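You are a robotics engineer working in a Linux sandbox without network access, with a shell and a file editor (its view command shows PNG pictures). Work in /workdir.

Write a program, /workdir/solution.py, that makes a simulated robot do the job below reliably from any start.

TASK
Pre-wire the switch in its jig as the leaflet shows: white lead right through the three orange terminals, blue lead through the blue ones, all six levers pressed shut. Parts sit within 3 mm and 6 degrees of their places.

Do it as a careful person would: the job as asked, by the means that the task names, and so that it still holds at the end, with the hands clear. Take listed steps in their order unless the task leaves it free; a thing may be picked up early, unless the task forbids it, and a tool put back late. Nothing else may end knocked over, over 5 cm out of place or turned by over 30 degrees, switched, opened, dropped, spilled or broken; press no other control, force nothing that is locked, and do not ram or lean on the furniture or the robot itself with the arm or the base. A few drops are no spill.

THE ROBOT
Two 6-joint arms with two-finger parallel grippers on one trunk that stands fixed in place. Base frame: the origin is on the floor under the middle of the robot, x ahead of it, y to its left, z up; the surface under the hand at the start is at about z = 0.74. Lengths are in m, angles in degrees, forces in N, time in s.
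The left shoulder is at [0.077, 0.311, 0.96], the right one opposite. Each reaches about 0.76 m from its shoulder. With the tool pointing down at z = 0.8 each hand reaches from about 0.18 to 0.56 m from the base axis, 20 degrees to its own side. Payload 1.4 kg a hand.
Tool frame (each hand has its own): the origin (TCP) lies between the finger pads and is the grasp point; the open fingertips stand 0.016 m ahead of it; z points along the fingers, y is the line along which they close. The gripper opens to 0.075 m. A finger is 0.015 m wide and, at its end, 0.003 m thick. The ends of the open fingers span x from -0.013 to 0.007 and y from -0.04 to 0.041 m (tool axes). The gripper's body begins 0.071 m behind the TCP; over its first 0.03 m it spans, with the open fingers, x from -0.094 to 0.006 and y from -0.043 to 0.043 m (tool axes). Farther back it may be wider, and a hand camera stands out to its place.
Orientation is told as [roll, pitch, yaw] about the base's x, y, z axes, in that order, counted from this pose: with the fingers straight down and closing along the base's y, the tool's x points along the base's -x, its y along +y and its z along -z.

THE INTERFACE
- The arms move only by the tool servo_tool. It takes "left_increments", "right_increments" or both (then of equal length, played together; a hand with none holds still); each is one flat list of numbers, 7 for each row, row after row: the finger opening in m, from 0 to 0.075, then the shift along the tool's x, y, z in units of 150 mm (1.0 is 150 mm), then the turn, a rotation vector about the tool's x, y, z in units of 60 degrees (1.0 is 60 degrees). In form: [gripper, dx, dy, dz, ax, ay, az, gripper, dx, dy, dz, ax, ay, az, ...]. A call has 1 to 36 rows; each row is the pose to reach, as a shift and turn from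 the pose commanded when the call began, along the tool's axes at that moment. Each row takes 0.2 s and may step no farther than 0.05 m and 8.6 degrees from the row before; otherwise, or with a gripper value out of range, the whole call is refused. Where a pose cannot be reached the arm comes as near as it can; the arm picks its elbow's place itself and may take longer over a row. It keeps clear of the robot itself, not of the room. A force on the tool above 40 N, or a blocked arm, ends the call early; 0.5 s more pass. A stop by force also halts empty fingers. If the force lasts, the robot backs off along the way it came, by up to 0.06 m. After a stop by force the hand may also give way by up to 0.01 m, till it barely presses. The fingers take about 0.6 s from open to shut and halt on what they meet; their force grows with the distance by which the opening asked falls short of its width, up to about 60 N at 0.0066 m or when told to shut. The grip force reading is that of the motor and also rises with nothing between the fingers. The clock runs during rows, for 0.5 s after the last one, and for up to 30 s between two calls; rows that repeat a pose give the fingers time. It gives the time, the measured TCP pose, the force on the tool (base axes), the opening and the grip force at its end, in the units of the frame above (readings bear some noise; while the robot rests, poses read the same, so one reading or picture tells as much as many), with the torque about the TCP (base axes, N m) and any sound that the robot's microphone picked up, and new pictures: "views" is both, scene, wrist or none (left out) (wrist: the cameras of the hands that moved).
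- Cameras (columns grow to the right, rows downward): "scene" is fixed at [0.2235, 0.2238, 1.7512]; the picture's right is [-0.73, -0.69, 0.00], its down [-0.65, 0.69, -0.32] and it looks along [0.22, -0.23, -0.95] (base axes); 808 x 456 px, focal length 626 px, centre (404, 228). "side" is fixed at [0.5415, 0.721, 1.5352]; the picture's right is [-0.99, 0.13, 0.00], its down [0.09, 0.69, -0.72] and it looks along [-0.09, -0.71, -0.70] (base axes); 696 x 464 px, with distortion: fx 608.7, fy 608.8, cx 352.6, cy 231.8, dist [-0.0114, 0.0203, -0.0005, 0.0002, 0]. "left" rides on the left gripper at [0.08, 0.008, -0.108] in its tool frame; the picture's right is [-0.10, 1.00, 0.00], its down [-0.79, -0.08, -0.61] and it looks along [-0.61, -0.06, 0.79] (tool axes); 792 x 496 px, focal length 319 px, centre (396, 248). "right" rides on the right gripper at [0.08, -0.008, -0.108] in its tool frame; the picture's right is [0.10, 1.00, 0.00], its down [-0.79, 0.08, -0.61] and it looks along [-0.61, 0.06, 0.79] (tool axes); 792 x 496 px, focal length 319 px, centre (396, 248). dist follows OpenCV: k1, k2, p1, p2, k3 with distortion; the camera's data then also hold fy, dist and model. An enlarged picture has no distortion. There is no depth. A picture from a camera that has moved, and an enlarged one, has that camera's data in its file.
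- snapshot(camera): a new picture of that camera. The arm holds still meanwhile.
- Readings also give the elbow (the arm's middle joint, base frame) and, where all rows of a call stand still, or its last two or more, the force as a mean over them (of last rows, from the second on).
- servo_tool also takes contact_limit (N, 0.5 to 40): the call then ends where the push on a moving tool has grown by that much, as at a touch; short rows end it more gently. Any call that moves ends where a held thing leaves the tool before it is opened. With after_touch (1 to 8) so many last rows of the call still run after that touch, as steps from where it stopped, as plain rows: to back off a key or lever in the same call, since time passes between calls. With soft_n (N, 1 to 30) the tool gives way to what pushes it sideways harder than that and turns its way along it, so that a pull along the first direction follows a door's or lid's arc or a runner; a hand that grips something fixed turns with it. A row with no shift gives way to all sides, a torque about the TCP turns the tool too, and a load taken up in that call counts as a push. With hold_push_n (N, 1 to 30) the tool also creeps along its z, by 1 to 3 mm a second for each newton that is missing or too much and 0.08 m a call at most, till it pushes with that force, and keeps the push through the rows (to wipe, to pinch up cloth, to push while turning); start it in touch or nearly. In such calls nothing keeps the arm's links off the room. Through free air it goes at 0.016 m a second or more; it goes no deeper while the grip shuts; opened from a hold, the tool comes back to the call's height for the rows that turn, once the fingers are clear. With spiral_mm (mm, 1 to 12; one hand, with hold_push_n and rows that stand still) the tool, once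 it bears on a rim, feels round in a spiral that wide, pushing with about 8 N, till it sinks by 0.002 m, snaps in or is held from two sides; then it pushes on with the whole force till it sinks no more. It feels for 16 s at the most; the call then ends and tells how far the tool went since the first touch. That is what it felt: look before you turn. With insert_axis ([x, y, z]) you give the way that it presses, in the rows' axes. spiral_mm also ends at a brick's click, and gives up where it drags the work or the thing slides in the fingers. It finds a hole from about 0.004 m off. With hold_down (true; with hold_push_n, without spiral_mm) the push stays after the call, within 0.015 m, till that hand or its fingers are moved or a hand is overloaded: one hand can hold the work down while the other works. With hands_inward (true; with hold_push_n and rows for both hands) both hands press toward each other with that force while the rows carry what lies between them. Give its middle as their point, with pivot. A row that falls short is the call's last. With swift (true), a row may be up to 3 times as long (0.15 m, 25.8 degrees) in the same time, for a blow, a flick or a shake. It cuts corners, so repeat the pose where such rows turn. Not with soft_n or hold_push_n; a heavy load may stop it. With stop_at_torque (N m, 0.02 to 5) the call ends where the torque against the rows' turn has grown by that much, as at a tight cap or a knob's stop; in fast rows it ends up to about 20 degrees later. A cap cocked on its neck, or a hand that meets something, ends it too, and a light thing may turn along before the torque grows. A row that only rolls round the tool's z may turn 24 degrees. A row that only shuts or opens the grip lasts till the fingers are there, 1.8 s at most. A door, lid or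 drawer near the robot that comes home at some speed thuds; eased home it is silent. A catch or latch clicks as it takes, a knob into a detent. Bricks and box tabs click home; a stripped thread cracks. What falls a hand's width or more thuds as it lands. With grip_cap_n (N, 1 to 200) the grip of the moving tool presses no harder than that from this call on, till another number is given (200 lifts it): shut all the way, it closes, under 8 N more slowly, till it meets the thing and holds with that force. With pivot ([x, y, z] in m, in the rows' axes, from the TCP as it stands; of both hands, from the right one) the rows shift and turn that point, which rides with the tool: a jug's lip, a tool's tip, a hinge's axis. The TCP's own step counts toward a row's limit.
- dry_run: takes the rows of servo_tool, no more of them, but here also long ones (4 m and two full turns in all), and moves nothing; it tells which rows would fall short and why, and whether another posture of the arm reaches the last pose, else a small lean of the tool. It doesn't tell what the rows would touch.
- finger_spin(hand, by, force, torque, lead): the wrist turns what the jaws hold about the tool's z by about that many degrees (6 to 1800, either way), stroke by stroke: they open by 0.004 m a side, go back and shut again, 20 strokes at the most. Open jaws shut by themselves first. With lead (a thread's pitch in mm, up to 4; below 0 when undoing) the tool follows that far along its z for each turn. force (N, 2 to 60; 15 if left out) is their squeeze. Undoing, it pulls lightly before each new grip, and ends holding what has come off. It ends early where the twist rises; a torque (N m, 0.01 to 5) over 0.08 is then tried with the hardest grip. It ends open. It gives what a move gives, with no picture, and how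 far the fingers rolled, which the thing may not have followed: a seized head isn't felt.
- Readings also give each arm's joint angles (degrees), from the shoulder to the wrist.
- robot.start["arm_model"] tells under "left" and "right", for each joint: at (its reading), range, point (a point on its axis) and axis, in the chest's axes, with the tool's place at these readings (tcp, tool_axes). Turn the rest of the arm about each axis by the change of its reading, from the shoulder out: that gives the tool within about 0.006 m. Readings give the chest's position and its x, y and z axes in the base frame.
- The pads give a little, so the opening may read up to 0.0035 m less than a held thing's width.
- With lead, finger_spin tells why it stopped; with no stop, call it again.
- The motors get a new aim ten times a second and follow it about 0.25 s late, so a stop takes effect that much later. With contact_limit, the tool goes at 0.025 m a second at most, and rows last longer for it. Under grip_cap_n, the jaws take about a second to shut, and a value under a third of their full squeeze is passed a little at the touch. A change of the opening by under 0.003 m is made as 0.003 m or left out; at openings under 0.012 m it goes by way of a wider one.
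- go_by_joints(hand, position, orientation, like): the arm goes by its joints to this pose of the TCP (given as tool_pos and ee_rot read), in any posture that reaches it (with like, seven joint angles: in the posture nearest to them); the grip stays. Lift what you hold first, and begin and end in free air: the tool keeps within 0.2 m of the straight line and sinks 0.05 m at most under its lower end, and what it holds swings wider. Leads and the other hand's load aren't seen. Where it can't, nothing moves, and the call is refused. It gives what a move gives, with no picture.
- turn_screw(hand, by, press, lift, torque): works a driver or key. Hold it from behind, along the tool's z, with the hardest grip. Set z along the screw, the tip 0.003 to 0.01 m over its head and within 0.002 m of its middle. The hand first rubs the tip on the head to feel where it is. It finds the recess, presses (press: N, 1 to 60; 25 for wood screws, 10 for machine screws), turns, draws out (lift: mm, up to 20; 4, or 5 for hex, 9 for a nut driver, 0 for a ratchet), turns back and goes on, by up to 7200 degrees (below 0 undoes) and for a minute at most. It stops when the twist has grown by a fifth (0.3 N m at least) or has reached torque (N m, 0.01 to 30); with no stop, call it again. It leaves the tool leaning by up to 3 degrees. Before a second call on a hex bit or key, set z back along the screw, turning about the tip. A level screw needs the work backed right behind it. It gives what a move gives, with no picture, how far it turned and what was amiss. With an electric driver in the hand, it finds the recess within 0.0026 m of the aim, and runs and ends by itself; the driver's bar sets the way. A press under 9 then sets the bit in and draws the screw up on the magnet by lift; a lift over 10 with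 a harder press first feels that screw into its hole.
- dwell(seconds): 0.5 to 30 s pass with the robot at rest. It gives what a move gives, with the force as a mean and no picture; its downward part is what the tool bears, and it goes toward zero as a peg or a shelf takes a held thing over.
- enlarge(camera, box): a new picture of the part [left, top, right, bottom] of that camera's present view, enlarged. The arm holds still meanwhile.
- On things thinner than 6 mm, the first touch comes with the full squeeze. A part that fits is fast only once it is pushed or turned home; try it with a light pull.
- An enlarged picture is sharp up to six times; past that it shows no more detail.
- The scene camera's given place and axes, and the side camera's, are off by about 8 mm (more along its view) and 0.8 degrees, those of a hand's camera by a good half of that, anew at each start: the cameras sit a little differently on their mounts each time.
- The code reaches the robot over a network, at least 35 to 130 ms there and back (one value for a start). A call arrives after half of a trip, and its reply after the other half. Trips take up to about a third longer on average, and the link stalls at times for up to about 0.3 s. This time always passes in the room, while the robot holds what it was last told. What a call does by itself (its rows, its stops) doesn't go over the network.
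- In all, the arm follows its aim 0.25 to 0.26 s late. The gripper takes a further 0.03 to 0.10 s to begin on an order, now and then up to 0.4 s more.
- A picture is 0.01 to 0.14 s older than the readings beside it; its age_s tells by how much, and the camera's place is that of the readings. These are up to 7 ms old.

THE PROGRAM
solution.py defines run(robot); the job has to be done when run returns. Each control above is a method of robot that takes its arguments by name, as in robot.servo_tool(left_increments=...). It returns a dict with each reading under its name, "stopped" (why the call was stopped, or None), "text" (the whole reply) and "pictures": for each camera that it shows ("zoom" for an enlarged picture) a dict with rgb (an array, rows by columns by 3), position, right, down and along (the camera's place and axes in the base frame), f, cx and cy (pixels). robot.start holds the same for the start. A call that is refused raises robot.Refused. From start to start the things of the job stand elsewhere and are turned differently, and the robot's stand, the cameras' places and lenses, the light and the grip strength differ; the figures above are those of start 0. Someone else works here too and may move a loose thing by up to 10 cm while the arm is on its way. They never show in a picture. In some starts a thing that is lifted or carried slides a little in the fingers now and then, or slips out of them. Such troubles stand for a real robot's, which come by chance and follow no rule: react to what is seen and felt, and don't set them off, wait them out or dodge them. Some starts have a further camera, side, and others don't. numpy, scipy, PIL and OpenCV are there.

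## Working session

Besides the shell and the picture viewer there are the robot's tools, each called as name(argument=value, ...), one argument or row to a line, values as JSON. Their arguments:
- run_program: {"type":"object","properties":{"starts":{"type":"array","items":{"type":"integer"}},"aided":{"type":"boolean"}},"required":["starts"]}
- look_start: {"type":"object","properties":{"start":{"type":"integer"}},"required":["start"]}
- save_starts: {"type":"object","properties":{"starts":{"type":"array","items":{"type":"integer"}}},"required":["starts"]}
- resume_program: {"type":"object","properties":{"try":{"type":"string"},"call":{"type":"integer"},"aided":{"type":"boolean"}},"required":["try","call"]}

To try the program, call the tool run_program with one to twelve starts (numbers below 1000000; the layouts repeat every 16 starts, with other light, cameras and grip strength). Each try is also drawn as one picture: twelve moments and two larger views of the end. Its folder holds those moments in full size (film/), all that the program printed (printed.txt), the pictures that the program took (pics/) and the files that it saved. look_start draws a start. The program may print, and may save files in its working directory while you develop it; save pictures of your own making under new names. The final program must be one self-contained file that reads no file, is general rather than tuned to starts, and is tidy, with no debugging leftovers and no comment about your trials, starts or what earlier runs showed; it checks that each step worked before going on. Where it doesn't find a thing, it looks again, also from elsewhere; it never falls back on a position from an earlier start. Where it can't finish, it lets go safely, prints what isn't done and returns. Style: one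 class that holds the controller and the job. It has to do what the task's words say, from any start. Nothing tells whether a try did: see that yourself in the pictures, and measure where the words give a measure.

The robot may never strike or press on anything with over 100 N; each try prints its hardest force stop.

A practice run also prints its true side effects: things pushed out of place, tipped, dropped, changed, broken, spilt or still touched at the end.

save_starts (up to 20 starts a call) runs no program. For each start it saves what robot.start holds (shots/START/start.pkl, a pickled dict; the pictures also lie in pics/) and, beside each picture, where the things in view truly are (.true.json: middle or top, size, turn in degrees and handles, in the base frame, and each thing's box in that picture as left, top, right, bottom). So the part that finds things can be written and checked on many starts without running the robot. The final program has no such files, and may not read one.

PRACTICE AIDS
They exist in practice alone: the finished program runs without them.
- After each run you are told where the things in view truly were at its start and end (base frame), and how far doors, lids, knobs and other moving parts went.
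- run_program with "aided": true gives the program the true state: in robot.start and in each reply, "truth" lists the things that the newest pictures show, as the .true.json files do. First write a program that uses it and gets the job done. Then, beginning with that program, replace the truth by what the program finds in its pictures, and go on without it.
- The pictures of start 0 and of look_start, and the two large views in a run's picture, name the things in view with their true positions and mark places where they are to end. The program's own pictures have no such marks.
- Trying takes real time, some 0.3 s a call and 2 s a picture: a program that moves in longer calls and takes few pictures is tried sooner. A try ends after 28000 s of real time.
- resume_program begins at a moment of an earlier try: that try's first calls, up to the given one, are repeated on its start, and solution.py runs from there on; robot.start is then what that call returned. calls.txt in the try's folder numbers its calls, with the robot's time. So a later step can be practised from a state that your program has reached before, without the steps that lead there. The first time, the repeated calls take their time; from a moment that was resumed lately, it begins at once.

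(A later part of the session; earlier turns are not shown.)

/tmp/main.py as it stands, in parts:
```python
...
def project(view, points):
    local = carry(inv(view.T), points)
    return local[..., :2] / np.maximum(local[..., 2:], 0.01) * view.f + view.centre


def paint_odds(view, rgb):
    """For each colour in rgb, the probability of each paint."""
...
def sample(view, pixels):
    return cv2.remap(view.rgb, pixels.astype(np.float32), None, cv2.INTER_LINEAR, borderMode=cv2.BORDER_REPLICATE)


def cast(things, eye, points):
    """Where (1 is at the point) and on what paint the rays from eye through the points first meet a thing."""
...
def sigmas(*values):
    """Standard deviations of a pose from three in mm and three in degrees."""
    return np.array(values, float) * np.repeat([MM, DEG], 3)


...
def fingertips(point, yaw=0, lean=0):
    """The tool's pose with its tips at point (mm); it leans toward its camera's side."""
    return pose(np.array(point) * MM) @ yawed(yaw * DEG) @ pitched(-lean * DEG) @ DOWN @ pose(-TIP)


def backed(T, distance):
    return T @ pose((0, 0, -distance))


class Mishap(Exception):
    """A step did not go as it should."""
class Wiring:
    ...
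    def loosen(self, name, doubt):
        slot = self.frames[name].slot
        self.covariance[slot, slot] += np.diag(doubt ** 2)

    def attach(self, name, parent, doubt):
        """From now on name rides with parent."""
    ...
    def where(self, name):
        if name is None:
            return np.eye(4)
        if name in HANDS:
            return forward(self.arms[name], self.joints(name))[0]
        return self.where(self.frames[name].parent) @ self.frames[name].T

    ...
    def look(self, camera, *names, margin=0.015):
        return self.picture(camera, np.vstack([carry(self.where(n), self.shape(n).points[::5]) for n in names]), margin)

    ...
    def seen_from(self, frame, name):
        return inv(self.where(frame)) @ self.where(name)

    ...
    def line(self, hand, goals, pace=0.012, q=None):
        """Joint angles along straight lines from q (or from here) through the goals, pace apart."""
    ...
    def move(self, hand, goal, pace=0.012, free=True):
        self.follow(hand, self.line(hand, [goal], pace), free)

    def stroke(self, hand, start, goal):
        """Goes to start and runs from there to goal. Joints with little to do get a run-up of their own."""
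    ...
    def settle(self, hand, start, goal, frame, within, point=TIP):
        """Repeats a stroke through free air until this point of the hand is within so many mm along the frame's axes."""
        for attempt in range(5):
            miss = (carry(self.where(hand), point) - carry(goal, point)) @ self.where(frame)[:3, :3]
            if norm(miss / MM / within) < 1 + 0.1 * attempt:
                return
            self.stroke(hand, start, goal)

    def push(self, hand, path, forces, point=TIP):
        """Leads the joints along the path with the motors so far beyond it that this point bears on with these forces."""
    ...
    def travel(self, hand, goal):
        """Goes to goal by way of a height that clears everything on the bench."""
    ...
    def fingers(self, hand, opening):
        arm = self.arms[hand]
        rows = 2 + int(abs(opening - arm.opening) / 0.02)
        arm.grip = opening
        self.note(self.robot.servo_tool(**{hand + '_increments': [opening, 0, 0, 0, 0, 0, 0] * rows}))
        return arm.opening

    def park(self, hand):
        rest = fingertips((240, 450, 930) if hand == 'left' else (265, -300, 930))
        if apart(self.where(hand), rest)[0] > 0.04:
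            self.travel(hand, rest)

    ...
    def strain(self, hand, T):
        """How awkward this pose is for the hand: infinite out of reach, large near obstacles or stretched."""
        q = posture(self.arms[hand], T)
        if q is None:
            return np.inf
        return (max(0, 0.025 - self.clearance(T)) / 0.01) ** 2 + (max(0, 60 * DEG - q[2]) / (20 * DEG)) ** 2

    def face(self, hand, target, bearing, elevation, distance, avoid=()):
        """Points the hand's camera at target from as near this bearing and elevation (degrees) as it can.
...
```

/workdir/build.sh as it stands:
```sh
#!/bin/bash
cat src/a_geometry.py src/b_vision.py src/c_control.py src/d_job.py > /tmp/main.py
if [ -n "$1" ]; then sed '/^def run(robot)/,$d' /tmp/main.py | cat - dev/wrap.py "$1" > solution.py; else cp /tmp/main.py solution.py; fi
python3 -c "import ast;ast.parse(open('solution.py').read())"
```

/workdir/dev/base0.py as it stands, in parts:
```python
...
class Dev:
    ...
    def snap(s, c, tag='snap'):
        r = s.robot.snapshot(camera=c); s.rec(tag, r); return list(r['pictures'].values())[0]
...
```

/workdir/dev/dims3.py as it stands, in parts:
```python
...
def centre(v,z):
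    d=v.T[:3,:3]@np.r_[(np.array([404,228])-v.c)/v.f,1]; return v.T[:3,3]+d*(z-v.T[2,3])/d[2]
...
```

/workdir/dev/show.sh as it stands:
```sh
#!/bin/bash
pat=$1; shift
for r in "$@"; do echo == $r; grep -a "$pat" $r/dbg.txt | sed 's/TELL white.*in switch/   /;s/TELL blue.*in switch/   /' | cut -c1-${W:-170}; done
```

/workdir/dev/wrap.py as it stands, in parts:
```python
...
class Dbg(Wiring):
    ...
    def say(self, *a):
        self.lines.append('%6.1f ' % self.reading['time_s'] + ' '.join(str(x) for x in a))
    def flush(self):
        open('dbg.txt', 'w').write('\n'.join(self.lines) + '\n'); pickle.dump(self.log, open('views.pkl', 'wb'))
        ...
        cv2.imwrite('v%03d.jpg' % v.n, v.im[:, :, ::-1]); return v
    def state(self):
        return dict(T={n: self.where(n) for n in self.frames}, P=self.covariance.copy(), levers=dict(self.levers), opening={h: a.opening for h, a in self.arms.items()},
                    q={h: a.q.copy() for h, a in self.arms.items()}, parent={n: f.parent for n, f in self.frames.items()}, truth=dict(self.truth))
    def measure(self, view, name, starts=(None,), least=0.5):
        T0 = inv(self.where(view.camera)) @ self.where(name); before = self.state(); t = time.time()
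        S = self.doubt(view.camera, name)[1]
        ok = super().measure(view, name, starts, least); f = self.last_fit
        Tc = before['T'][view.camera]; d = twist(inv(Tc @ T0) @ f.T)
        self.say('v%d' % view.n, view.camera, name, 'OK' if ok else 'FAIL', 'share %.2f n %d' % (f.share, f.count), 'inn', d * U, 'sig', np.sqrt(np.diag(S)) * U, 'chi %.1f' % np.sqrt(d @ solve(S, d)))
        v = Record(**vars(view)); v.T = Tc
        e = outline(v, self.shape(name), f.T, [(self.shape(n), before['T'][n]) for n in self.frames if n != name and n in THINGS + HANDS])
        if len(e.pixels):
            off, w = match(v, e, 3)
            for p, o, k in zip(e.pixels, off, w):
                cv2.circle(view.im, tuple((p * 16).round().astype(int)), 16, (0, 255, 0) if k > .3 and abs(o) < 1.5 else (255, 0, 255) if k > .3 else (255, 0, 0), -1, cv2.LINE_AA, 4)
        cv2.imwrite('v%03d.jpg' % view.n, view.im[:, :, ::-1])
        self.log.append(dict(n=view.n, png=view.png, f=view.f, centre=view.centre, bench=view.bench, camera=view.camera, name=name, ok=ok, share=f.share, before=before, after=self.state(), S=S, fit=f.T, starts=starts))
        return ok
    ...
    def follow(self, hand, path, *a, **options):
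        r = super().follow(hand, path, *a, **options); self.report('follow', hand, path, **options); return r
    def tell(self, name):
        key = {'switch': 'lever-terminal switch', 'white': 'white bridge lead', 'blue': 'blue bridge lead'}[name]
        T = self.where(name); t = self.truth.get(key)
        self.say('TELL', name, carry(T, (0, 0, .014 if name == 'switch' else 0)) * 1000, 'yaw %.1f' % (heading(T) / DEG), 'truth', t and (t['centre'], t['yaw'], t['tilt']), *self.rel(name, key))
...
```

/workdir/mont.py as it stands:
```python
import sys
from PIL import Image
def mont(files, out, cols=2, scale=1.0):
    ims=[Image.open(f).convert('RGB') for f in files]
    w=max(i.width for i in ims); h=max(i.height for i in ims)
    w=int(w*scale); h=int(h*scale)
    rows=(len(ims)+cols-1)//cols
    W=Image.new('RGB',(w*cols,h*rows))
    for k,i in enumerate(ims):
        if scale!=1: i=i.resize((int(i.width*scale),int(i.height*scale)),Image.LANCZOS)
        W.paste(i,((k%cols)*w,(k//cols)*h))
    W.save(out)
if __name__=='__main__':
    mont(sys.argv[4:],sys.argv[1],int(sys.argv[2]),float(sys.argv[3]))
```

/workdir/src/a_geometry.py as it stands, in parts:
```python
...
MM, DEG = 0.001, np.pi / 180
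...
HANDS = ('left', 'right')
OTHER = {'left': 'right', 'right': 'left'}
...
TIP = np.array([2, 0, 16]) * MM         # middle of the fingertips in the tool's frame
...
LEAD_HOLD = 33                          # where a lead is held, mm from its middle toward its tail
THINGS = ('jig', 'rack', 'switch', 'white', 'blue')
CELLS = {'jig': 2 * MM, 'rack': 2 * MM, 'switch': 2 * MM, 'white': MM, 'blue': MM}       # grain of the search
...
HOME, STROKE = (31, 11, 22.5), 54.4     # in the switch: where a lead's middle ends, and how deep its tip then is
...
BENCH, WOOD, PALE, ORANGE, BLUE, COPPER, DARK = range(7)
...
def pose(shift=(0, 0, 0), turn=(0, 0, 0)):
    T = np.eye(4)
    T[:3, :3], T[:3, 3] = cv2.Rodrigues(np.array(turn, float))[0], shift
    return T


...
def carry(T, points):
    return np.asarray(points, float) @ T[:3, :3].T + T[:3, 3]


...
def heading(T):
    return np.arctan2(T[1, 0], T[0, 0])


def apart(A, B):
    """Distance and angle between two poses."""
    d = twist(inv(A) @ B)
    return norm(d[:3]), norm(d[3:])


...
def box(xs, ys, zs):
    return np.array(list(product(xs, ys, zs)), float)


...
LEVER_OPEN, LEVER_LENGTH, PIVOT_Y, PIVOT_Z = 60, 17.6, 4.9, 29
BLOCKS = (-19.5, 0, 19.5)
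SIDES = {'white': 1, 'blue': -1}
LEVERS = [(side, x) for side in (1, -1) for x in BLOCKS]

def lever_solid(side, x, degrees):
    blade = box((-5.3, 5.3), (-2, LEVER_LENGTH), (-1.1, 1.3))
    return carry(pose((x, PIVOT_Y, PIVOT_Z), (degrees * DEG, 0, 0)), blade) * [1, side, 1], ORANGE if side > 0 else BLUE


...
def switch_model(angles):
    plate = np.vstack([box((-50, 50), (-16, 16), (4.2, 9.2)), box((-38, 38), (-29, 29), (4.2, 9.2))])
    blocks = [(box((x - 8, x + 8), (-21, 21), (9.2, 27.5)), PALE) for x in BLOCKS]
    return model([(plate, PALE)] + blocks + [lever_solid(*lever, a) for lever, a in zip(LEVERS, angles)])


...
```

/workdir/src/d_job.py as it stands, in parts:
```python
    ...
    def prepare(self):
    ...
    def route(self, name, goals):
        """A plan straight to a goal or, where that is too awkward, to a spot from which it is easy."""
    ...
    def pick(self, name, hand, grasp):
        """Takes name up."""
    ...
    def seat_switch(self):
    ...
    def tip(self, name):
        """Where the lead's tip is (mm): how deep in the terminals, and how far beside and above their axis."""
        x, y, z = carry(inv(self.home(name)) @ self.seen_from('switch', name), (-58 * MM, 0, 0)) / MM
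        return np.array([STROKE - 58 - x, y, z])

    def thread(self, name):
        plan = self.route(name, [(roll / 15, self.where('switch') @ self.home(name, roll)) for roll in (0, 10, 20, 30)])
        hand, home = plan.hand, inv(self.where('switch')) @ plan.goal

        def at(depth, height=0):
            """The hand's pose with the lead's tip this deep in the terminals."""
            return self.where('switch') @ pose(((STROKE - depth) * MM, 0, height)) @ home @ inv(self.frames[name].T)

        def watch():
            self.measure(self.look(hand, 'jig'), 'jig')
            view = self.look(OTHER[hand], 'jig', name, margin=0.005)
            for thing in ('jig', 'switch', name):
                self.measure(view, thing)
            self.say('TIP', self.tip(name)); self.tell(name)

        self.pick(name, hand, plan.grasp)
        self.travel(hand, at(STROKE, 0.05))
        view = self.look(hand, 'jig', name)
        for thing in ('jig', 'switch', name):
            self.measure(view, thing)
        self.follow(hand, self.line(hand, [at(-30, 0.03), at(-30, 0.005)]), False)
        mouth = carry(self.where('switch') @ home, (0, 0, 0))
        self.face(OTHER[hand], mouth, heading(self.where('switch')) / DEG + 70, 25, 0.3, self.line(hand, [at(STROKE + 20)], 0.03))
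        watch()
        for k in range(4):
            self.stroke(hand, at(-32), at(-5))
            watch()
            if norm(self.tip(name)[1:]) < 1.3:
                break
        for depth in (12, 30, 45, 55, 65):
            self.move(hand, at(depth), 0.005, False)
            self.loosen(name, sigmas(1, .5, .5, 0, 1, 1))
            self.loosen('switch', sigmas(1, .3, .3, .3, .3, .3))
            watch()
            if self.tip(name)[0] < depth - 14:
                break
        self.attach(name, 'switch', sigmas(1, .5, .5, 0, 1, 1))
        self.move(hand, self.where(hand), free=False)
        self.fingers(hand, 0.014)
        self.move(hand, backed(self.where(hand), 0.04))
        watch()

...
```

```bash
cd /workdir && python3 - <<'E'
p='src/a_geometry.py'; s=open(p).read()
s=s.replace('''def lever_solid(side, x, degrees):
    blade = box((-5.3, 5.3), (-2, LEVER_LENGTH), (-1.1, 1.3))
    return carry(pose((x, PIVOT_Y, PIVOT_Z), (degrees * DEG, 0, 0)), blade) * [1, side, 1], ORANGE if side > 0 else BLUE
''','''def on_lever(side, x, degrees, points):
    """Points given across, along and above a lever, in the switch's frame."""
    return carry(pose((x, PIVOT_Y, PIVOT_Z), (degrees * DEG, 0, 0)), points) * [1, side, 1]


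def lever_solid(side, x, degrees):
    return on_lever(side, x, degrees, box((-5.3, 5.3), (-2, LEVER_LENGTH), (-1.1, 1.3))), ORANGE if side > 0 else BLUE
''')
s=s.replace('''THINGS = (''','''PINCH = np.array([3, 0, 12]) * MM       # the point between the pads that holds a lever
HOLD_DOWN = 13 * np.array([0, -.37, -.93])      # N on an orange lever that keep the switch flat in its jig
THINGS = (''')
open(p,'w').write(s)
p='src/d_job.py'; s=open(p).read()
s=s[:s.index("    def thread(self")]+'''    def thread(self, name):
        plan = self.route(name, [(roll / 15, self.where('switch') @ self.home(name, roll)) for roll in (0, 10, 20, 30)])
        hand, home = plan.hand, inv(self.where('switch')) @ plan.goal

        def at(depth, beside=0, above=0):
            """The hand's pose with the lead's tip this deep in the terminals and this far off their axis (mm)."""
            return self.where('switch') @ pose(np.array([STROKE - depth, beside, above]) * MM) @ home @ inv(self.frames[name].T)

        def watch():
            self.measure(self.look(hand, 'jig'), 'jig')
            view = self.look(OTHER[hand], 'jig', name, margin=0.005)
            if not all([self.measure(view, thing) for thing in ('jig', 'switch', name)]):
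                self.say('WATCH FAILED')
            self.say('TIP', self.tip(name)); self.tell(name)

        def advance(depth, *aim):
            self.move(hand, at(depth, *aim), 0.005, False)
            self.loosen(name, sigmas(1, .5, .5, 0, 1, 1))
            self.loosen('switch', sigmas(1, .3, .3, .3, .3, .3))
            watch()

        self.pick(name, hand, plan.grasp)
        self.travel(hand, at(STROKE, above=50))
        view = self.look(hand, 'jig', name)
        for thing in ('jig', 'switch', name):
            self.measure(view, thing)
        self.follow(hand, self.line(hand, [at(-30, above=30), at(-30, above=5)]), False)
        mouth = carry(self.where('switch') @ home, (0, 0, 0))
        self.face(OTHER[hand], mouth, heading(self.where('switch')) / DEG + 70, 25, 0.3, self.line(hand, [at(STROKE + 20)], 0.03))
        watch()
        for aim in self.aims:
            for k in range(4):
                self.stroke(hand, at(-26, *aim), at(-2, *aim))
                watch()
                if norm(self.tip(name)[1:] - aim) < 0.8 + 0.2 * k:
                    break
            before = self.tip(name)
            advance(11, *aim)
            self.say('TRIAL', aim, 'from', before, 'to', self.tip(name))
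            if self.tip(name)[0] > 6.5 and not self.trial:
                break
            self.move(hand, at(-8, *aim), 0.005, False)
        for depth in (30, 45, 55, 62):
            advance(depth)
            if self.tip(name)[0] < depth - 14:
                break
        self.attach(name, 'switch', sigmas(1, .5, .5, 0, 1, 1))
        self.move(hand, self.where(hand), free=False)
        self.fingers(hand, 0.014)
        self.move(hand, backed(self.where(hand), 0.04))
        watch()

    def pinch(self, lever, lean, turned=0, away=0):
        """The tool's pose that holds the lever by its edges, turned so many degrees toward shut, or so many mm away."""
        point = on_lever(*lever, LEVER_OPEN - turned, (0, 14, 0)) + away * np.array([0, -.5, .87])
        return self.where('switch') @ fingertips(point, 90, lean - lever[0] * turned) @ pose(TIP - PINCH)

    def plan_levers(self, side):
        """The hand, its first lean and its turn (degrees) that best take this side's levers past their dead centre."""
        options = []
        for hand, least, turn in product(HANDS, range(4, 32, 2), (42, 39, 36)):
            lean = least + turn * (side > 0)
            poses = [self.pinch((side, x), lean, turned) for x in BLOCKS[::2] for turned in (0, turn)]
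            cost = (42 - turn) / 4 + (max(least + turn - 50, 0) / 8) ** 2
            options.append((cost + max(self.strain(hand, T) for T in poses), hand, lean, turn))
        if min(options)[0] == np.inf:
            raise Mishap('the levers are out of reach')
        return min(options)[1:]

    def read_levers(self, view):
        """Tells of each lever whether the view shows it open or shut."""
        eye, T, others = view.T[:3, 3], self.where('switch'), self.others('switch')
        for lever in LEVERS:
            blade = box((-3, 0, 3), (8, 10, 12, 14, 16), [0])
            points = carry(T, np.vstack([on_lever(*lever, angle, blade) for angle in (0, LEVER_OPEN)]) * MM)
            odds = paint_odds(view, sample(view, project(view, points)[None])[0])
            score = {}
            for angle in (0, LEVER_OPEN):
                shape = switch_model(tuple({**self.levers, lever: angle}.values()))
                score[angle] = np.log(odds[np.arange(len(points)), cast([(shape, T), *others], eye, points)[1]] + .02).sum()
            self.say('LEVER', lever, '%.0f' % (score[0] - score[LEVER_OPEN]))
            if np.ptp(list(score.values())) > 8:
                self.levers[lever] = max(score, key=score.get)

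    def review(self, hand):
        """Looks at the switch in its jig."""
        view = self.look(hand, 'jig')
        self.measure(view, 'jig')
        self.read_levers(view)
        self.loosen('switch', sigmas(1, 1, .2, .2, .2, 1))
        if not self.measure(view, 'switch'):
            raise Mishap('the switch is not where it was')

    def press(self, hand, lever, lean, turn):
        """Pinches the lever and, bearing down on it, turns it till its spring takes it home."""
        for _ in range(2):
            self.settle(hand, self.pinch(lever, lean, away=35), self.pinch(lever, lean, away=13), 'switch', (1, 2, 2))
            view = self.look(hand, 'jig')
            self.measure(view, 'jig')
            self.measure(view, 'switch')
        self.settle(hand, self.pinch(lever, lean, away=35), self.pinch(lever, lean, away=13), 'switch', (1, 2, 2))
        self.move(hand, self.pinch(lever, lean), 0.004, False)
        self.state('down', hand, lever[0])
        if apart(self.where(hand), self.pinch(lever, lean))[0] < 0.004 and 0.008 < self.fingers(hand, 0) < 0.012:
            error = inv(self.pinch(lever, lean)) @ self.where(hand)
            arc = self.line(hand, [self.pinch(lever, lean, turned) @ error for turned in np.linspace(0, turn, 22)])
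            force = self.where('switch')[:3, :3] @ (HOLD_DOWN * [1, lever[0], 1])
            self.push(hand, arc[:1] * 5 + arc, np.outer([.25, .5, .75] + [1] * (2 + len(arc)), force))
            self.state('turned', hand, lever[0])
            self.push(hand, arc[-1:] * 5, np.outer([.7, .4, .1, 0, 0], force))
            self.state('eased', hand, lever[0])
        else:
            turn = 0
        self.fingers(hand, 0.015)
        self.state('open', hand, lever[0])
        self.move(hand, self.pinch(lever, lean, turn, 35), free=False)

    def shut_levers(self, side):
        hand, lean, turn = self.plan_levers(side)
        self.say('PLAN', hand, lean, turn)
        self.park(OTHER[hand])
        self.fingers(hand, 0.015)
        vantage = self.pinch((side, 0), lean - turn * (side > 0) + 6, away=50)
        self.travel(hand, vantage)
        for _ in range(6):
            self.review(hand)
            left = [(side, x) for x in BLOCKS if self.levers[side, x]]
            if not left:
                return
            self.press(hand, left[-1], lean, turn)
            self.move(hand, vantage)
'''
open(p,'w').write(s)
p='dev/wrap.py'; s=open(p).read()
s=s.replace("def state(self):","def snap(self):").replace("self.state()","self.snap()")
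s+='''    aims = [(0, .3), (0, .8), (.7, .3), (-.7, .3), (0, -.3)]; trial = False
    def state(w, tag, hand, side):
        if 'truth' not in w.reading: return
        w.look(hand, 'switch'); s = w.truth['lever-terminal switch']; r = w.reading
        T = w.seen_from('switch', hand)
        w.say('ST', tag, 'tip', carry(T, TIP) * 1000, 'lean %.1f' % (np.arctan2(T[1, 2], -T[2, 2]) / DEG), 'F', np.array(r[hand + '_contact_force']) @ w.where('switch')[:3, :3], 'w %.1f' % (w.arms[hand].opening * 1000), [k['now'] for n, k in sorted(w.truth.items()) if ('orange t' if side > 0 else 'blue t') in n], s['centre'], s['tilt'])
'''
open(p,'w').write(s)
E
cat > dev/x11.py <<'E'
def run(robot):
    w = Dbg(robot)
    try:
        w.prepare(); w.seat_switch(); w.tell('switch')
        for name, side in SIDES.items():
            w.thread(name); w.shut_levers(side)
    except Mishap as e: w.say('MISHAP', e)
    finally: w.flush()
E
./build.sh dev/x11.py
```

```text
(no output)
```

run_program(
  starts=[5,3],
  aided=true,
)

```text
start 5: the program ran to its end; ended at 435 s after 277 calls; force stops 0; side effects: none; picture: runs/026_start5/film.png
truly, at the start (base frame, m): lever-terminal switch middle [0.423, 0.184, 0.754], turned 98.0 degrees; white bridge lead middle [0.452, -0.19, 0.765], turned -90.0 degrees; blue bridge lead middle [0.408, -0.19, 0.765], turned -90.0 degrees; third orange terminal lever middle [0.416, 0.163, 0.776], turned to 60.0 degrees (shut 0.0, open 60.0); second orange terminal lever middle [0.414, 0.183, 0.776], turned to 60.0 degrees (shut 0.0, open 60.0); third blue terminal lever middle [0.435, 0.166, 0.776], turned to 60.0 degrees (shut 0.0, open 60.0); first orange terminal lever middle [0.411, 0.202, 0.776], turned to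 60.0 degrees (shut 0.0, open 60.0); second blue terminal lever middle [0.432, 0.185, 0.776], turned to 60.0 degrees (shut 0.0, open 60.0); first blue terminal lever middle [0.43, 0.205, 0.776], turned to 60.0 degrees (shut 0.0, open 60.0); cream switch module middle [0.42, 0.28, 0.757], turned -90.0 degrees; triple switch leaflet middle [0.65, -0.135, 0.873], turned -90.0 degrees; white socket module middle [0.42, 0.335, 0.757], turned -90.0 degrees; white pigtail middle [0.512, 0.318, 0.788], turned -90.0 degrees; yellow pigtail middle [0.548, 0.286, 0.788], turned -90.0 degrees; black pigtail middle [0.548, 0.318, 0.788], turned -90.0 degrees; brown pigtail middle [0.512, 0.352, 0.788], turned -90.0 degrees
truly, at the end (base frame, m): lever-terminal switch middle [0.475, 0.0, 0.772], turned -89.0 degrees; white bridge lead middle [0.487, -0.031, 0.781], turned -89.0 degrees; blue bridge lead middle [0.465, -0.031, 0.781], turned -89.0 degrees; second blue terminal lever middle [0.461, -0.001, 0.787], turned to 0.0 degrees (shut 0.0, open 60.0); first blue terminal lever middle [0.461, -0.02, 0.787], turned to 0.0 degrees (shut 0.0, open 60.0); third blue terminal lever middle [0.461, 0.019, 0.787], turned to 0.1 degrees (shut 0.0, open 60.0); second orange terminal lever middle [0.489, 0.0, 0.787], turned to -0.0 degrees (shut 0.0, open 60.0); first orange terminal lever middle [0.489, -0.02, 0.787], turned to -0.0 degrees (shut 0.0, open 60.0); third orange terminal lever middle [0.489, 0.019, 0.787], turned to 0.0 degrees (shut 0.0, open 60.0); triple switch leaflet middle [0.65, -0.135, 0.873], turned -90.0 degrees; grey bell push module middle [0.42, 0.39, 0.757], turned -90.0 degrees; white socket module middle [0.42, 0.335, 0.757], turned -90.0 degrees; cream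 switch module middle [0.42, 0.28, 0.757], turned -90.0 degrees; yellow pigtail middle [0.548, 0.286, 0.788], turned -90.0 degrees; red pigtail middle [0.511, 0.384, 0.788], turned -90.0 degrees; brown pigtail middle [0.512, 0.352, 0.788], turned -90.0 degrees
truly, parts that move: third orange terminal lever turns from 0 (shut) to 60 (open) degrees: 60 at the start, 0 to 60 on the way, 0 at the end; second orange terminal lever turns from 0 (shut) to 60 (open) degrees: 60 at the start, 0 to 60 on the way, -0 at the end; third blue terminal lever turns from 0 (shut) to 60 (open) degrees: 60 at the start, 0.1 to 60 on the way, 0.1 at the end; first orange terminal lever turns from 0 (shut) to 60 (open) degrees: 60 at the start, 0 to 60 on the way, -0 at the end; second blue terminal lever turns from 0 (shut) to 60 (open) degrees: 60 at the start, 0 to 60 on the way, 0 at the end; first blue terminal lever turns from 0 (shut) to 60 (open) degrees: 60 at the start, 0 to 60 on the way, 0 at the end

start 3: the program ran to its end; ended at 406 s after 266 calls; force stops 0; side effects: none; picture: runs/026_start3/film.png
truly, at the start (base frame, m): lever-terminal switch middle [0.497, 0.184, 0.754], turned -147.0 degrees; white bridge lead middle [0.502, -0.19, 0.765], turned -90.0 degrees; blue bridge lead middle [0.458, -0.19, 0.765], turned -90.0 degrees; first blue terminal lever middle [0.475, 0.182, 0.776], turned to 60.0 degrees (shut 0.0, open 60.0); first orange terminal lever middle [0.486, 0.166, 0.776], turned to 60.0 degrees (shut 0.0, open 60.0); second blue terminal lever middle [0.492, 0.192, 0.776], turned to 60.0 degrees (shut 0.0, open 60.0); second orange terminal lever middle [0.502, 0.177, 0.776], turned to 60.0 degrees (shut 0.0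, open 60.0); third blue terminal lever middle [0.508, 0.203, 0.776], turned to 60.0 degrees (shut 0.0, open 60.0); third orange terminal lever middle [0.518, 0.187, 0.776], turned to 60.0 degrees (shut 0.0, open 60.0); cream switch module middle [0.47, 0.28, 0.757], turned -90.0 degrees; white socket module middle [0.47, 0.335, 0.757], turned -90.0 degrees
truly, at the end (base frame, m): lever-terminal switch middle [0.525, 0.0, 0.772], turned -89.0 degrees; white bridge lead middle [0.536, -0.031, 0.781], turned -90.0 degrees; blue bridge lead middle [0.515, -0.031, 0.781], turned -89.0 degrees; second blue terminal lever middle [0.511, -0.001, 0.787], turned to 0.0 degrees (shut 0.0, open 60.0); third blue terminal lever middle [0.511, 0.019, 0.787], turned to 0.0 degrees (shut 0.0, open 60.0); first blue terminal lever middle [0.512, -0.02, 0.787], turned to 0.0 degrees (shut 0.0, open 60.0); second orange terminal lever middle [0.539, 0.0, 0.787], turned to -0.0 degrees (shut 0.0, open 60.0); third orange terminal lever middle [0.538, 0.019, 0.787], turned to 0.0 degrees (shut 0.0, open 60.0); first orange terminal lever middle [0.539, -0.02, 0.787], turned to -0.0 degrees (shut 0.0, open 60.0); cream switch module middle [0.47, 0.28, 0.757], turned -90.0 degrees; grey bell push module middle [0.47, 0.39, 0.757], turned -90.0 degrees; white socket module middle [0.47, 0.335, 0.757], turned -90.0 degrees; yellow pigtail middle [0.598, 0.286, 0.788], turned -90.0 degrees; white pigtail middle [0.562, 0.318, 0.788], turned -90.0 degrees; triple switch leaflet middle [0.805, -0.13, 0.873], turned -77.0 degrees; black pigtail middle [0.598, 0.318, 0.788], turned -90.0 degrees
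truly, parts that move: first blue terminal lever turns from 0 (shut) to 60 (open) degrees: 60 at the start, 0 to 60 on the way, 0 at the end; first orange terminal lever turns from 0 (shut) to 60 (open) degrees: 60 at the start, 0 to 60 on the way, -0 at the end; second blue terminal lever turns from 0 (shut) to 60 (open) degrees: 60 at the start, 0 to 60 on the way, 0 at the end; second orange terminal lever turns from 0 (shut) to 60 (open) degrees: 60 at the start, 0 to 60 on the way, -0 at the end; third blue terminal lever turns from 0 (shut) to 60 (open) degrees: 60 at the start, 0 to 60 on the way, 0 at the end; third orange terminal lever turns from 0 (shut) to 60 (open) degrees: 60 at the start, 0 to 60 on the way, 0 at the end
```

```bash
cd /workdir; W=170 dev/show.sh " ST \|REPLY\|PLAN\|MISHAP\|TRIAL\|TIP\|FAIL" runs/026_start*
```

```text
== runs/026_start3
 122.3 v24 right camera white FAIL share 0.00 n 0 inn [-0.  0. -0.  0.  0.  0.] sig [4.83 0.72 5.07 0.19 1.81 0.47] chi 0.0
 130.8 TIP [-28.73   0.09   4.15]
 135.1 TIP [-2.54 -1.45  0.39]
 139.6 TIP [-2.76  0.69  1.01]
 142.0 TIP [10.38  0.57  0.33]
 142.0 TRIAL (0, 0.3) from [-2.76  0.69  1.01] to [10.38  0.57  0.33]
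 144.5 TIP [30.84  0.42  0.43]
 146.8 TIP [46.03  0.38  0.51]
 148.9 TIP [54.96  0.32  1.85]
 151.0 TIP [54.99  0.8   0.6 ]
 156.1 TIP [54.62  1.46  1.3 ]
 156.1 PLAN right 62 36
 176.5 ST down tip [18.41 15.72 40.56] lean 61.8 F [-0.6  0.2 -0.4] w 13.7 [60.0, 60.0, 60.0] [0.526, 0.001, 0.772] 0
 184.1 ST turned tip [18.48 13.07 26.85] lean 24.3 F [ 0.22  2.3  11.88] w 9.8 [23.0, 60.0, 60.0] [0.524, 0.0, 0.772] 0
 185.8 ST eased tip [19.73 18.47 31.84] lean 25.4 F [ 1.   -1.7   0.01] w 9.8 [22.8, 60.0, 60.0] [0.525, 0.0, 0.772] 0
 187.1 REPLY ['heard: click']
 187.1 ST open tip [20.58 19.39 32.35] lean 25.4 F [ 0.7  -1.3  -0.09] w 14.8 [0.1, 59.6, 60.0] [0.525, 0.0, 0.772] 0
 199.2 ST down tip [ 0.6  15.3  40.21] lean 61.8 F [-0.39 -1.21 -0.99] w 14.8 [0.1, 59.6, 60.0] [0.525, 0.0, 0.772] 0
 206.8 ST turned tip [-1.65 13.84 26.97] lean 24.2 F [ 0.39  2.08 12.29] w 9.8 [0.0, 23.1, 60.0] [0.524, 0.0, 0.772] 0
 208.7 ST eased tip [ 0.13 19.8  32.17] lean 25.4 F [ 0.1  -0.39  1.2 ] w 9.8 [0.0, 23.0, 60.0] [0.524, 0.0, 0.772] 0
 210.2 REPLY ['heard: click']
 210.2 ST open tip [-0.92 21.18 32.46] lean 25.7 F [-1.61  2.09 -0.71] w 14.8 [0.0, 0.0, 59.9] [0.525, 0.001, 0.772] 0
 221.8 ST down tip [-20.41  16.51  40.95] lean 62.0 F [ 0.6  0.1 -0.5] w 14.8 [0.0, 0.0, 59.9] [0.524, -0.001, 0.772] 0
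 229.5 ST turned tip [-22.34  14.73  26.91] lean 24.8 F [ 0.7   2.56 12.69] w 9.8 [0.0, 0.0, 23.5] [0.524, 0.0, 0.772] 0
 231.2 ST eased tip [-19.82  19.57  33.53] lean 25.6 F [ 1.39 -2.5   0.51] w 9.8 [0.0, 0.0, 18.1] [0.525, -0.001, 0.773] 5
 232.9 REPLY ['heard: click']
 232.9 ST open tip [-20.02  19.47  33.62] lean 25.6 F [ 1.39 -3.11  0.12] w 14.8 [0.0, 0.0, 0.0] [0.524, 0.0, 0.772] 0
 264.2 TIP [-28.38  -0.87   5.06]
 268.6 TIP [-3.62  1.62  0.47]
 273.1 TIP [-2.44  0.34  0.72]
 275.4 TIP [ 9.42 -0.45  0.62]
 275.4 TRIAL (0, 0.3) from [-2.44  0.34  0.72] to [ 9.42 -0.45  0.62]
 278.1 TIP [28.42 -0.57  0.21]
 280.6 TIP [44.87 -0.52  1.38]
 282.9 TIP [55.21  0.2   1.22]
 285.0 TIP [55.35  0.25  0.05]
 290.3 TIP [54.68  1.07  0.96]
 290.3 PLAN right 22 36
 313.1 ST down tip [ 19.91 -10.01  37.75] lean 21.8 F [ 0.69 -2.2  -0.19] w 13.7 [60.0, 60.0, 60.0] [0.526, 0.001, 0.772] 0
 320.5 ST turned tip [ 20.38 -16.1   28.7 ] lean 57.6 F [-0.21 -3.93 12.12] w 9.8 [23.3, 60.0, 60.0] [0.525, 0.0, 0.772] 0
 322.3 ST eased tip [ 19.77 -14.12  33.23] lean 58.4 F [ 1.19 -2.89  3.02] w 9.8 [23.0, 60.0, 60.0] [0.526, 0.0, 0.772] 0
 323.6 REPLY ['heard: click']
 323.6 ST open tip [ 19.58 -14.22  33.33] lean 58.4 F [-0.7  0.4 -0.7] w 14.8 [0.4, 60.0, 60.0] [0.526, 0.0, 0.772] 0
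 335.6 ST down tip [-0.92 -8.84 39.07] lean 22.2 F [ 0.39 -1.7   0.31] w 14.8 [0.4, 60.0, 60.0] [0.526, 0.0, 0.772] 0
 343.0 ST turned tip [  0.44 -15.5   29.78] lean 57.5 F [-0.43 -4.63 12.22] w 9.8 [0.2, 23.9, 60.0] [0.526, 0.0, 0.772] 0
 344.7 ST eased tip [  0.14 -13.69  34.43] lean 58.4 F [ 0.18 -3.39  1.72] w 9.8 [0.1, 23.6, 60.0] [0.526, 0.0, 0.772] 0
 346.1 REPLY ['heard: click']
 346.1 ST open tip [  0.01 -13.69  34.43] lean 58.4 F [-0.5  0.2  0.1] w 14.8 [0.1, 0.0, 60.0] [0.526, 0.0, 0.772] 0
 370.1 ST down tip [-21.43  -7.63  41.02] lean 22.3 F [ 0.29 -2.   -0.49] w 14.8 [0.1, 0.0, 60.0] [0.526, 0.0, 0.772] 0
 371.3 ST open tip [-21.53  -7.63  41.12] lean 22.3 F [ 1.09 -1.91 -0.39] w 14.8 [0.1, 0.0, 60.0] [0.526, 0.0, 0.772] 0
 390.4 ST down tip [-19.3  -10.5   37.24] lean 21.7 F [0.42 0.79 0.2 ] w 14.8 [0.1, 0.0, 60.0] [0.525, 0.0, 0.772] 0
 397.8 ST turned tip [-18.86 -15.66  27.16] lean 57.7 F [-0.1  -4.61 13.63] w 9.8 [0.0, 0.0, 23.0] [0.525, 0.0, 0.772] 0
 399.5 ST eased tip [-19.15 -13.27  31.98] lean 58.5 F [-0.05 -2.29  2.01] w 9.8 [0.0, 0.0, 22.8] [0.525, 0.0, 0.772] 0
 401.1 REPLY ['heard: click']
 401.1 ST open tip [-19.48 -13.48  31.76] lean 58.4 F [ 0.99 -0.62  0.3 ] w 14.8 [0.0, 0.0, 0.0] [0.525, 0.0, 0.772] 0
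== runs/026_start5
 132.0 TIP [-28.61   2.06   5.22]
 136.4 TIP [-3.77  0.96  1.31]
 141.0 TIP [-1.1  -0.58  1.34]
 145.8 TIP [-2.29 -0.07  0.06]
 148.2 TIP [11.63 -0.75  0.53]
 148.2 TRIAL (0, 0.3) from [-2.29 -0.07  0.06] to [11.63 -0.75  0.53]
 150.7 TIP [28.54 -0.64  0.56]
 153.2 TIP [45.52  0.32  0.46]
 155.4 v40 left camera white FAIL share 0.42 n 38 inn [ 0.28  0.69  0.03  0.    0.11 -0.09] sig [ 4.83 13.05  6.78  0.21  1.26  1.73] chi 0.5
 155.4 WATCH FAILED
 155.4 TIP [54.75  0.96 -0.54]
 157.5 v42 left camera white FAIL share 0.46 n 44 inn [-0.83 -2.96  0.95 -0.    0.33 -0.35] sig [ 4.78 13.14  6.65  0.21  1.61  2.  ] chi 0.7
 157.5 WATCH FAILED
 157.5 TIP [54.97  0.58 -0.  ]
 162.7 v44 left camera white FAIL share 0.48 n 57 inn [ 0.26  0.5  -0.77 -0.    1.65 -0.87] sig [ 4.89 13.15  6.66  0.21  1.9   2.23] chi 1.2
 162.7 WATCH FAILED
 162.7 TIP [54.99  0.57 -0.03]
 162.7 PLAN right 58 42
 196.4 ST down tip [19.07 15.52 40.24] lean 58.0 F [-0.6  0.3 -0.1] w 14.2 [60.0, 60.0, 60.0] [0.476, 0.001, 0.772] 0
 204.0 ST turned tip [17.97 13.13 25.86] lean 14.6 F [ 0.68  3.14 11.39] w 9.7 [15.8, 60.0, 60.0] [0.474, 0.0, 0.772] 0
 205.8 ST eased tip [19.91 18.82 29.73] lean 15.6 F [ 1.3  -0.6   0.01] w 9.7 [15.5, 60.0, 60.0] [0.474, 0.0, 0.772] 0
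 207.1 REPLY ['heard: click']
 207.1 ST open tip [20.3  18.85 30.25] lean 15.7 F [ 0.   0.8 -0.3] w 14.7 [0.0, 59.7, 60.0] [0.475, 0.001, 0.772] 0
 221.3 v53 right camera switch FAIL share 0.49 n 200 inn [-0.02 -0.22 -0.01  0.08 -0.02 -0.04] sig [0.32 1.09 0.56 0.23 0.22 0.3 ] chi 0.6
 221.3 v54 right camera switch FAIL share 0.50 n 204 inn [-0.01 -0.23 -0.    0.08 -0.01 -0.03] sig [0.3  1.02 0.52 0.23 0.21 0.29] chi 0.6
 224.0 ST down tip [ 1.32 16.31 41.03] lean 58.0 F [ 1.09 -0.92 -1.5 ] w 14.7 [0.1, 59.7, 60.0] [0.475, 0.0, 0.772] 0
 231.7 ST turned tip [-0.72 15.93 24.85] lean 14.7 F [ 0.99  1.91 12.1 ] w 9.7 [0.0, 13.0, 60.0] [0.475, 0.0, 0.772] 1
 233.4 ST eased tip [ 0.58 21.49 29.13] lean 15.7 F [ 1.87 -2.42 -0.39] w 9.7 [0.0, 13.9, 60.0] [0.475, 0.0, 0.772] 2
 235.1 REPLY ['heard: click']
 235.1 ST open tip [-0.34 22.5  30.89] lean 16.0 F [ 1.09 -1.11 -0.5 ] w 15.4 [0.0, 0.0, 60.0] [0.475, 0.0, 0.772] 0
 245.2 v60 right camera switch FAIL share 0.47 n 186 inn [-0.06 -0.16  0.    0.08 -0.05 -0.  ] sig [0.33 1.1  0.58 0.23 0.22 0.29] chi 0.5
 245.2 v61 right camera switch FAIL share 0.46 n 181 inn [-0.05 -0.15 -0.01  0.07 -0.04  0.01] sig [0.31 1.03 0.55 0.23 0.21 0.29] chi 0.5
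 247.7 ST down tip [-19.16  15.75  40.19] lean 57.8 F [ 0.5   0.09 -0.3 ] w 15.4 [0.0, 0.0, 60.0] [0.475, 0.0, 0.772] 0
 255.3 ST turned tip [-21.06  14.05  25.45] lean 14.6 F [ 0.11  3.09 10.4 ] w 9.7 [0.0, 0.0, 16.9] [0.474, 0.0, 0.772] 0
 257.1 ST eased tip [-20.53  19.52  30.14] lean 15.6 F [-1.08  2.41  1.7 ] w 9.7 [0.0, 0.0, 16.8] [0.474, 0.0, 0.772] 0
 258.4 REPLY ['heard: click']
 258.4 ST open tip [-20.43  19.32  29.94] lean 15.6 F [-0.79  0.51  0.3 ] w 14.7 [0.0, 0.0, 0.0] [0.474, 0.0, 0.772] 0
 272.5 v67 right camera switch FAIL share 0.49 n 194 inn [ 0.01 -0.08 -0.08  0.09 -0.01  0.03] sig [0.33 1.12 0.61 0.24 0.22 0.29] chi 0.5
 272.5 v68 right camera switch FAIL share 0.48 n 191 inn [ 0.   -0.15 -0.05  0.08 -0.02  0.03] sig [0.31 1.05 0.57 0.23 0.22 0.28] chi 0.5
 275.0 ST down tip [-20.28  17.04  40.91] lean 58.2 F [-0.4 -0.5  0.2] w 14.7 [0.0, 0.0, 0.0] [0.475, 0.0, 0.772] 0
 277.4 ST open tip [-20.48  17.04  41.01] lean 58.2 F [ 0.  -0.4  0.1] w 15.0 [0.0, 0.0, 0.0] [0.475, 0.0, 0.772] 0
 310.7 TIP [-27.91   1.01   4.94]
 315.2 TIP [-3.41  0.05  0.27]
 317.6 TIP [11.29 -0.37  0.07]
 317.6 TRIAL (0, 0.3) from [-3.41  0.05  0.27] to [11.29 -0.37  0.07]
 320.1 TIP [27.26  0.89 -0.04]
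 322.7 TIP [44.46 -0.37  0.48]
 325.0 TIP [52.66  0.23  0.1 ]
 327.2 TIP [54.92  0.33  0.03]
 332.4 TIP [55.54  0.77  1.26]
 332.4 PLAN right 12 42
 359.8 ST down tip [18.24 -9.99 37.56] lean 12.2 F [-1.3  0.2 -0.2] w 14.1 [60.0, 60.0, 60.0] [0.475, 0.001, 0.772] 0
 367.2 ST turned tip [ 20.26 -16.18  28.2 ] lean 53.7 F [-0.02 -4.98 13.71] w 9.7 [17.4, 60.0, 60.0] [0.476, 0.0, 0.772] 0
 369.0 ST eased tip [ 19.72 -14.23  32.42] lean 54.6 F [ 2.   -2.09  3.21] w 9.7 [17.3, 60.0, 60.0] [0.476, 0.0, 0.772] 0
 370.6 REPLY ['heard: click']
 370.6 ST open tip [ 19.31 -14.    32.94] lean 54.7 F [ 0.1  0.4 -0.1] w 14.7 [0.3, 60.0, 60.0] [0.475, 0.0, 0.772] 0
 387.1 ST down tip [-0.02 -9.79 38.12] lean 12.2 F [-0.59  1.   -0.1 ] w 14.7 [0.3, 60.0, 60.0] [0.475, 0.0, 0.772] 0
 394.5 ST turned tip [  0.43 -16.59  27.72] lean 53.7 F [-0.67 -5.78 13.31] w 9.7 [0.1, 15.4, 60.0] [0.476, -0.001, 0.772] 0
 396.2 ST eased tip [  0.38 -14.34  32.14] lean 54.6 F [ 0.17 -4.1   3.01] w 9.7 [0.1, 15.1, 60.0] [0.476, -0.001, 0.772] 0
 398.0 REPLY ['heard: click']
 398.0 ST open tip [  0.09 -14.54  32.14] lean 54.6 F [-0.5 -0.2 -0.9] w 14.7 [0.1, 0.1, 60.0] [0.476, -0.001, 0.772] 0
 418.8 ST down tip [-18.82 -10.25  35.9 ] lean 12.0 F [ 0.89 -0.81 -0.09] w 14.7 [0.1, 0.1, 60.0] [0.475, 0.0, 0.772] 0
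 426.3 ST turned tip [-18.57 -16.95  26.82] lean 53.2 F [-0.23 -5.33 13.32] w 9.7 [0.0, 0.0, 28.0] [0.476, 0.0, 0.774] 10
 428.0 ST eased tip [-18.83 -14.79  31.51] lean 54.1 F [-0.33 -1.39  1.91] w 9.7 [0.0, 0.0, 28.9] [0.476, 0.0, 0.775] 11
 429.4 REPLY ['heard: click']
 429.4 ST open tip [-19.05 -14.46  32.02] lean 54.2 F [-0.6   0.21  0.4 ] w 14.7 [0.0, 0.0, 0.1] [0.476, 0.001, 0.774] 8
```

```bash
cd /workdir && grep -a LEVER runs/026_start5/dbg.txt | awk '{t=$1; a[t]=a[t]" "$NF} END{for(k in a) print k, a[k]}' | sort -n;  grep -a LEVER runs/026_start3/dbg.txt | awk '{t=$1; a[t]=a[t]" "$NF} END{for(k in a) print k, a[k]}' | sort -n; grep -a "^ 26[0-9]\.\|^ 28[0-9]\." runs/026_start5/dbg.txt | grep " v" | cut -c1-80; python3 mont.py /tmp/m.png 2 0.9 runs/026_start5/v0{40,44,60,66}.jpg $(ls runs/026_start5/v*.jpg | tail -1) runs/026_start3/v024.jpg
```

```text
175.1  -23 -24 -24 -89 -89 -88
211.0  -22 -23 16 -82 -86 -87
238.9  -20 14 13 -86 -87 -87
262.2  8 8 10 -99 -98 -98
282.8  9 11 15 -85 -86 -87
344.4  5 7 7 -99 -99 -99
376.0  1 5 7 -92 -92 94
403.5  1 3 4 -99 85 90
434.9  4 6 4 99 98 99
168.2  -39 -35 -35 -110 -110 -109
190.9  -38 -35 35 -102 -100 -96
213.8  -39 35 35 -105 -109 -110
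236.7  36 35 35 -109 -110 -109
302.1  35 35 35 -110 -110 -110
328.6  38 35 35 -103 -103 106
351.0  35 35 35 -110 101 107
375.1  35 35 35 -101 97 113
406.2  35 35 35 95 104 108
 262.2 v66 right camera jig OK share 0.91 n 419 inn [-0.63 -0.87 -0.03 -0.08  0.
 262.2 v66 right camera switch OK share 0.80 n 337 inn [ 0.29 -0.11  0.18 -0.03 
 282.8 v71 right camera jig OK share 0.89 n 417 inn [-0.16 -0.54 -0.4  -0.13  0.
 282.8 v71 right camera switch OK share 0.80 n 334 inn [ 0.04 -0.06  0.09 -0.04 
 289.4 v72 right camera blue OK share 0.94 n 204 inn [ 0.56 -2.11 -1.21 -0.17 -0
```

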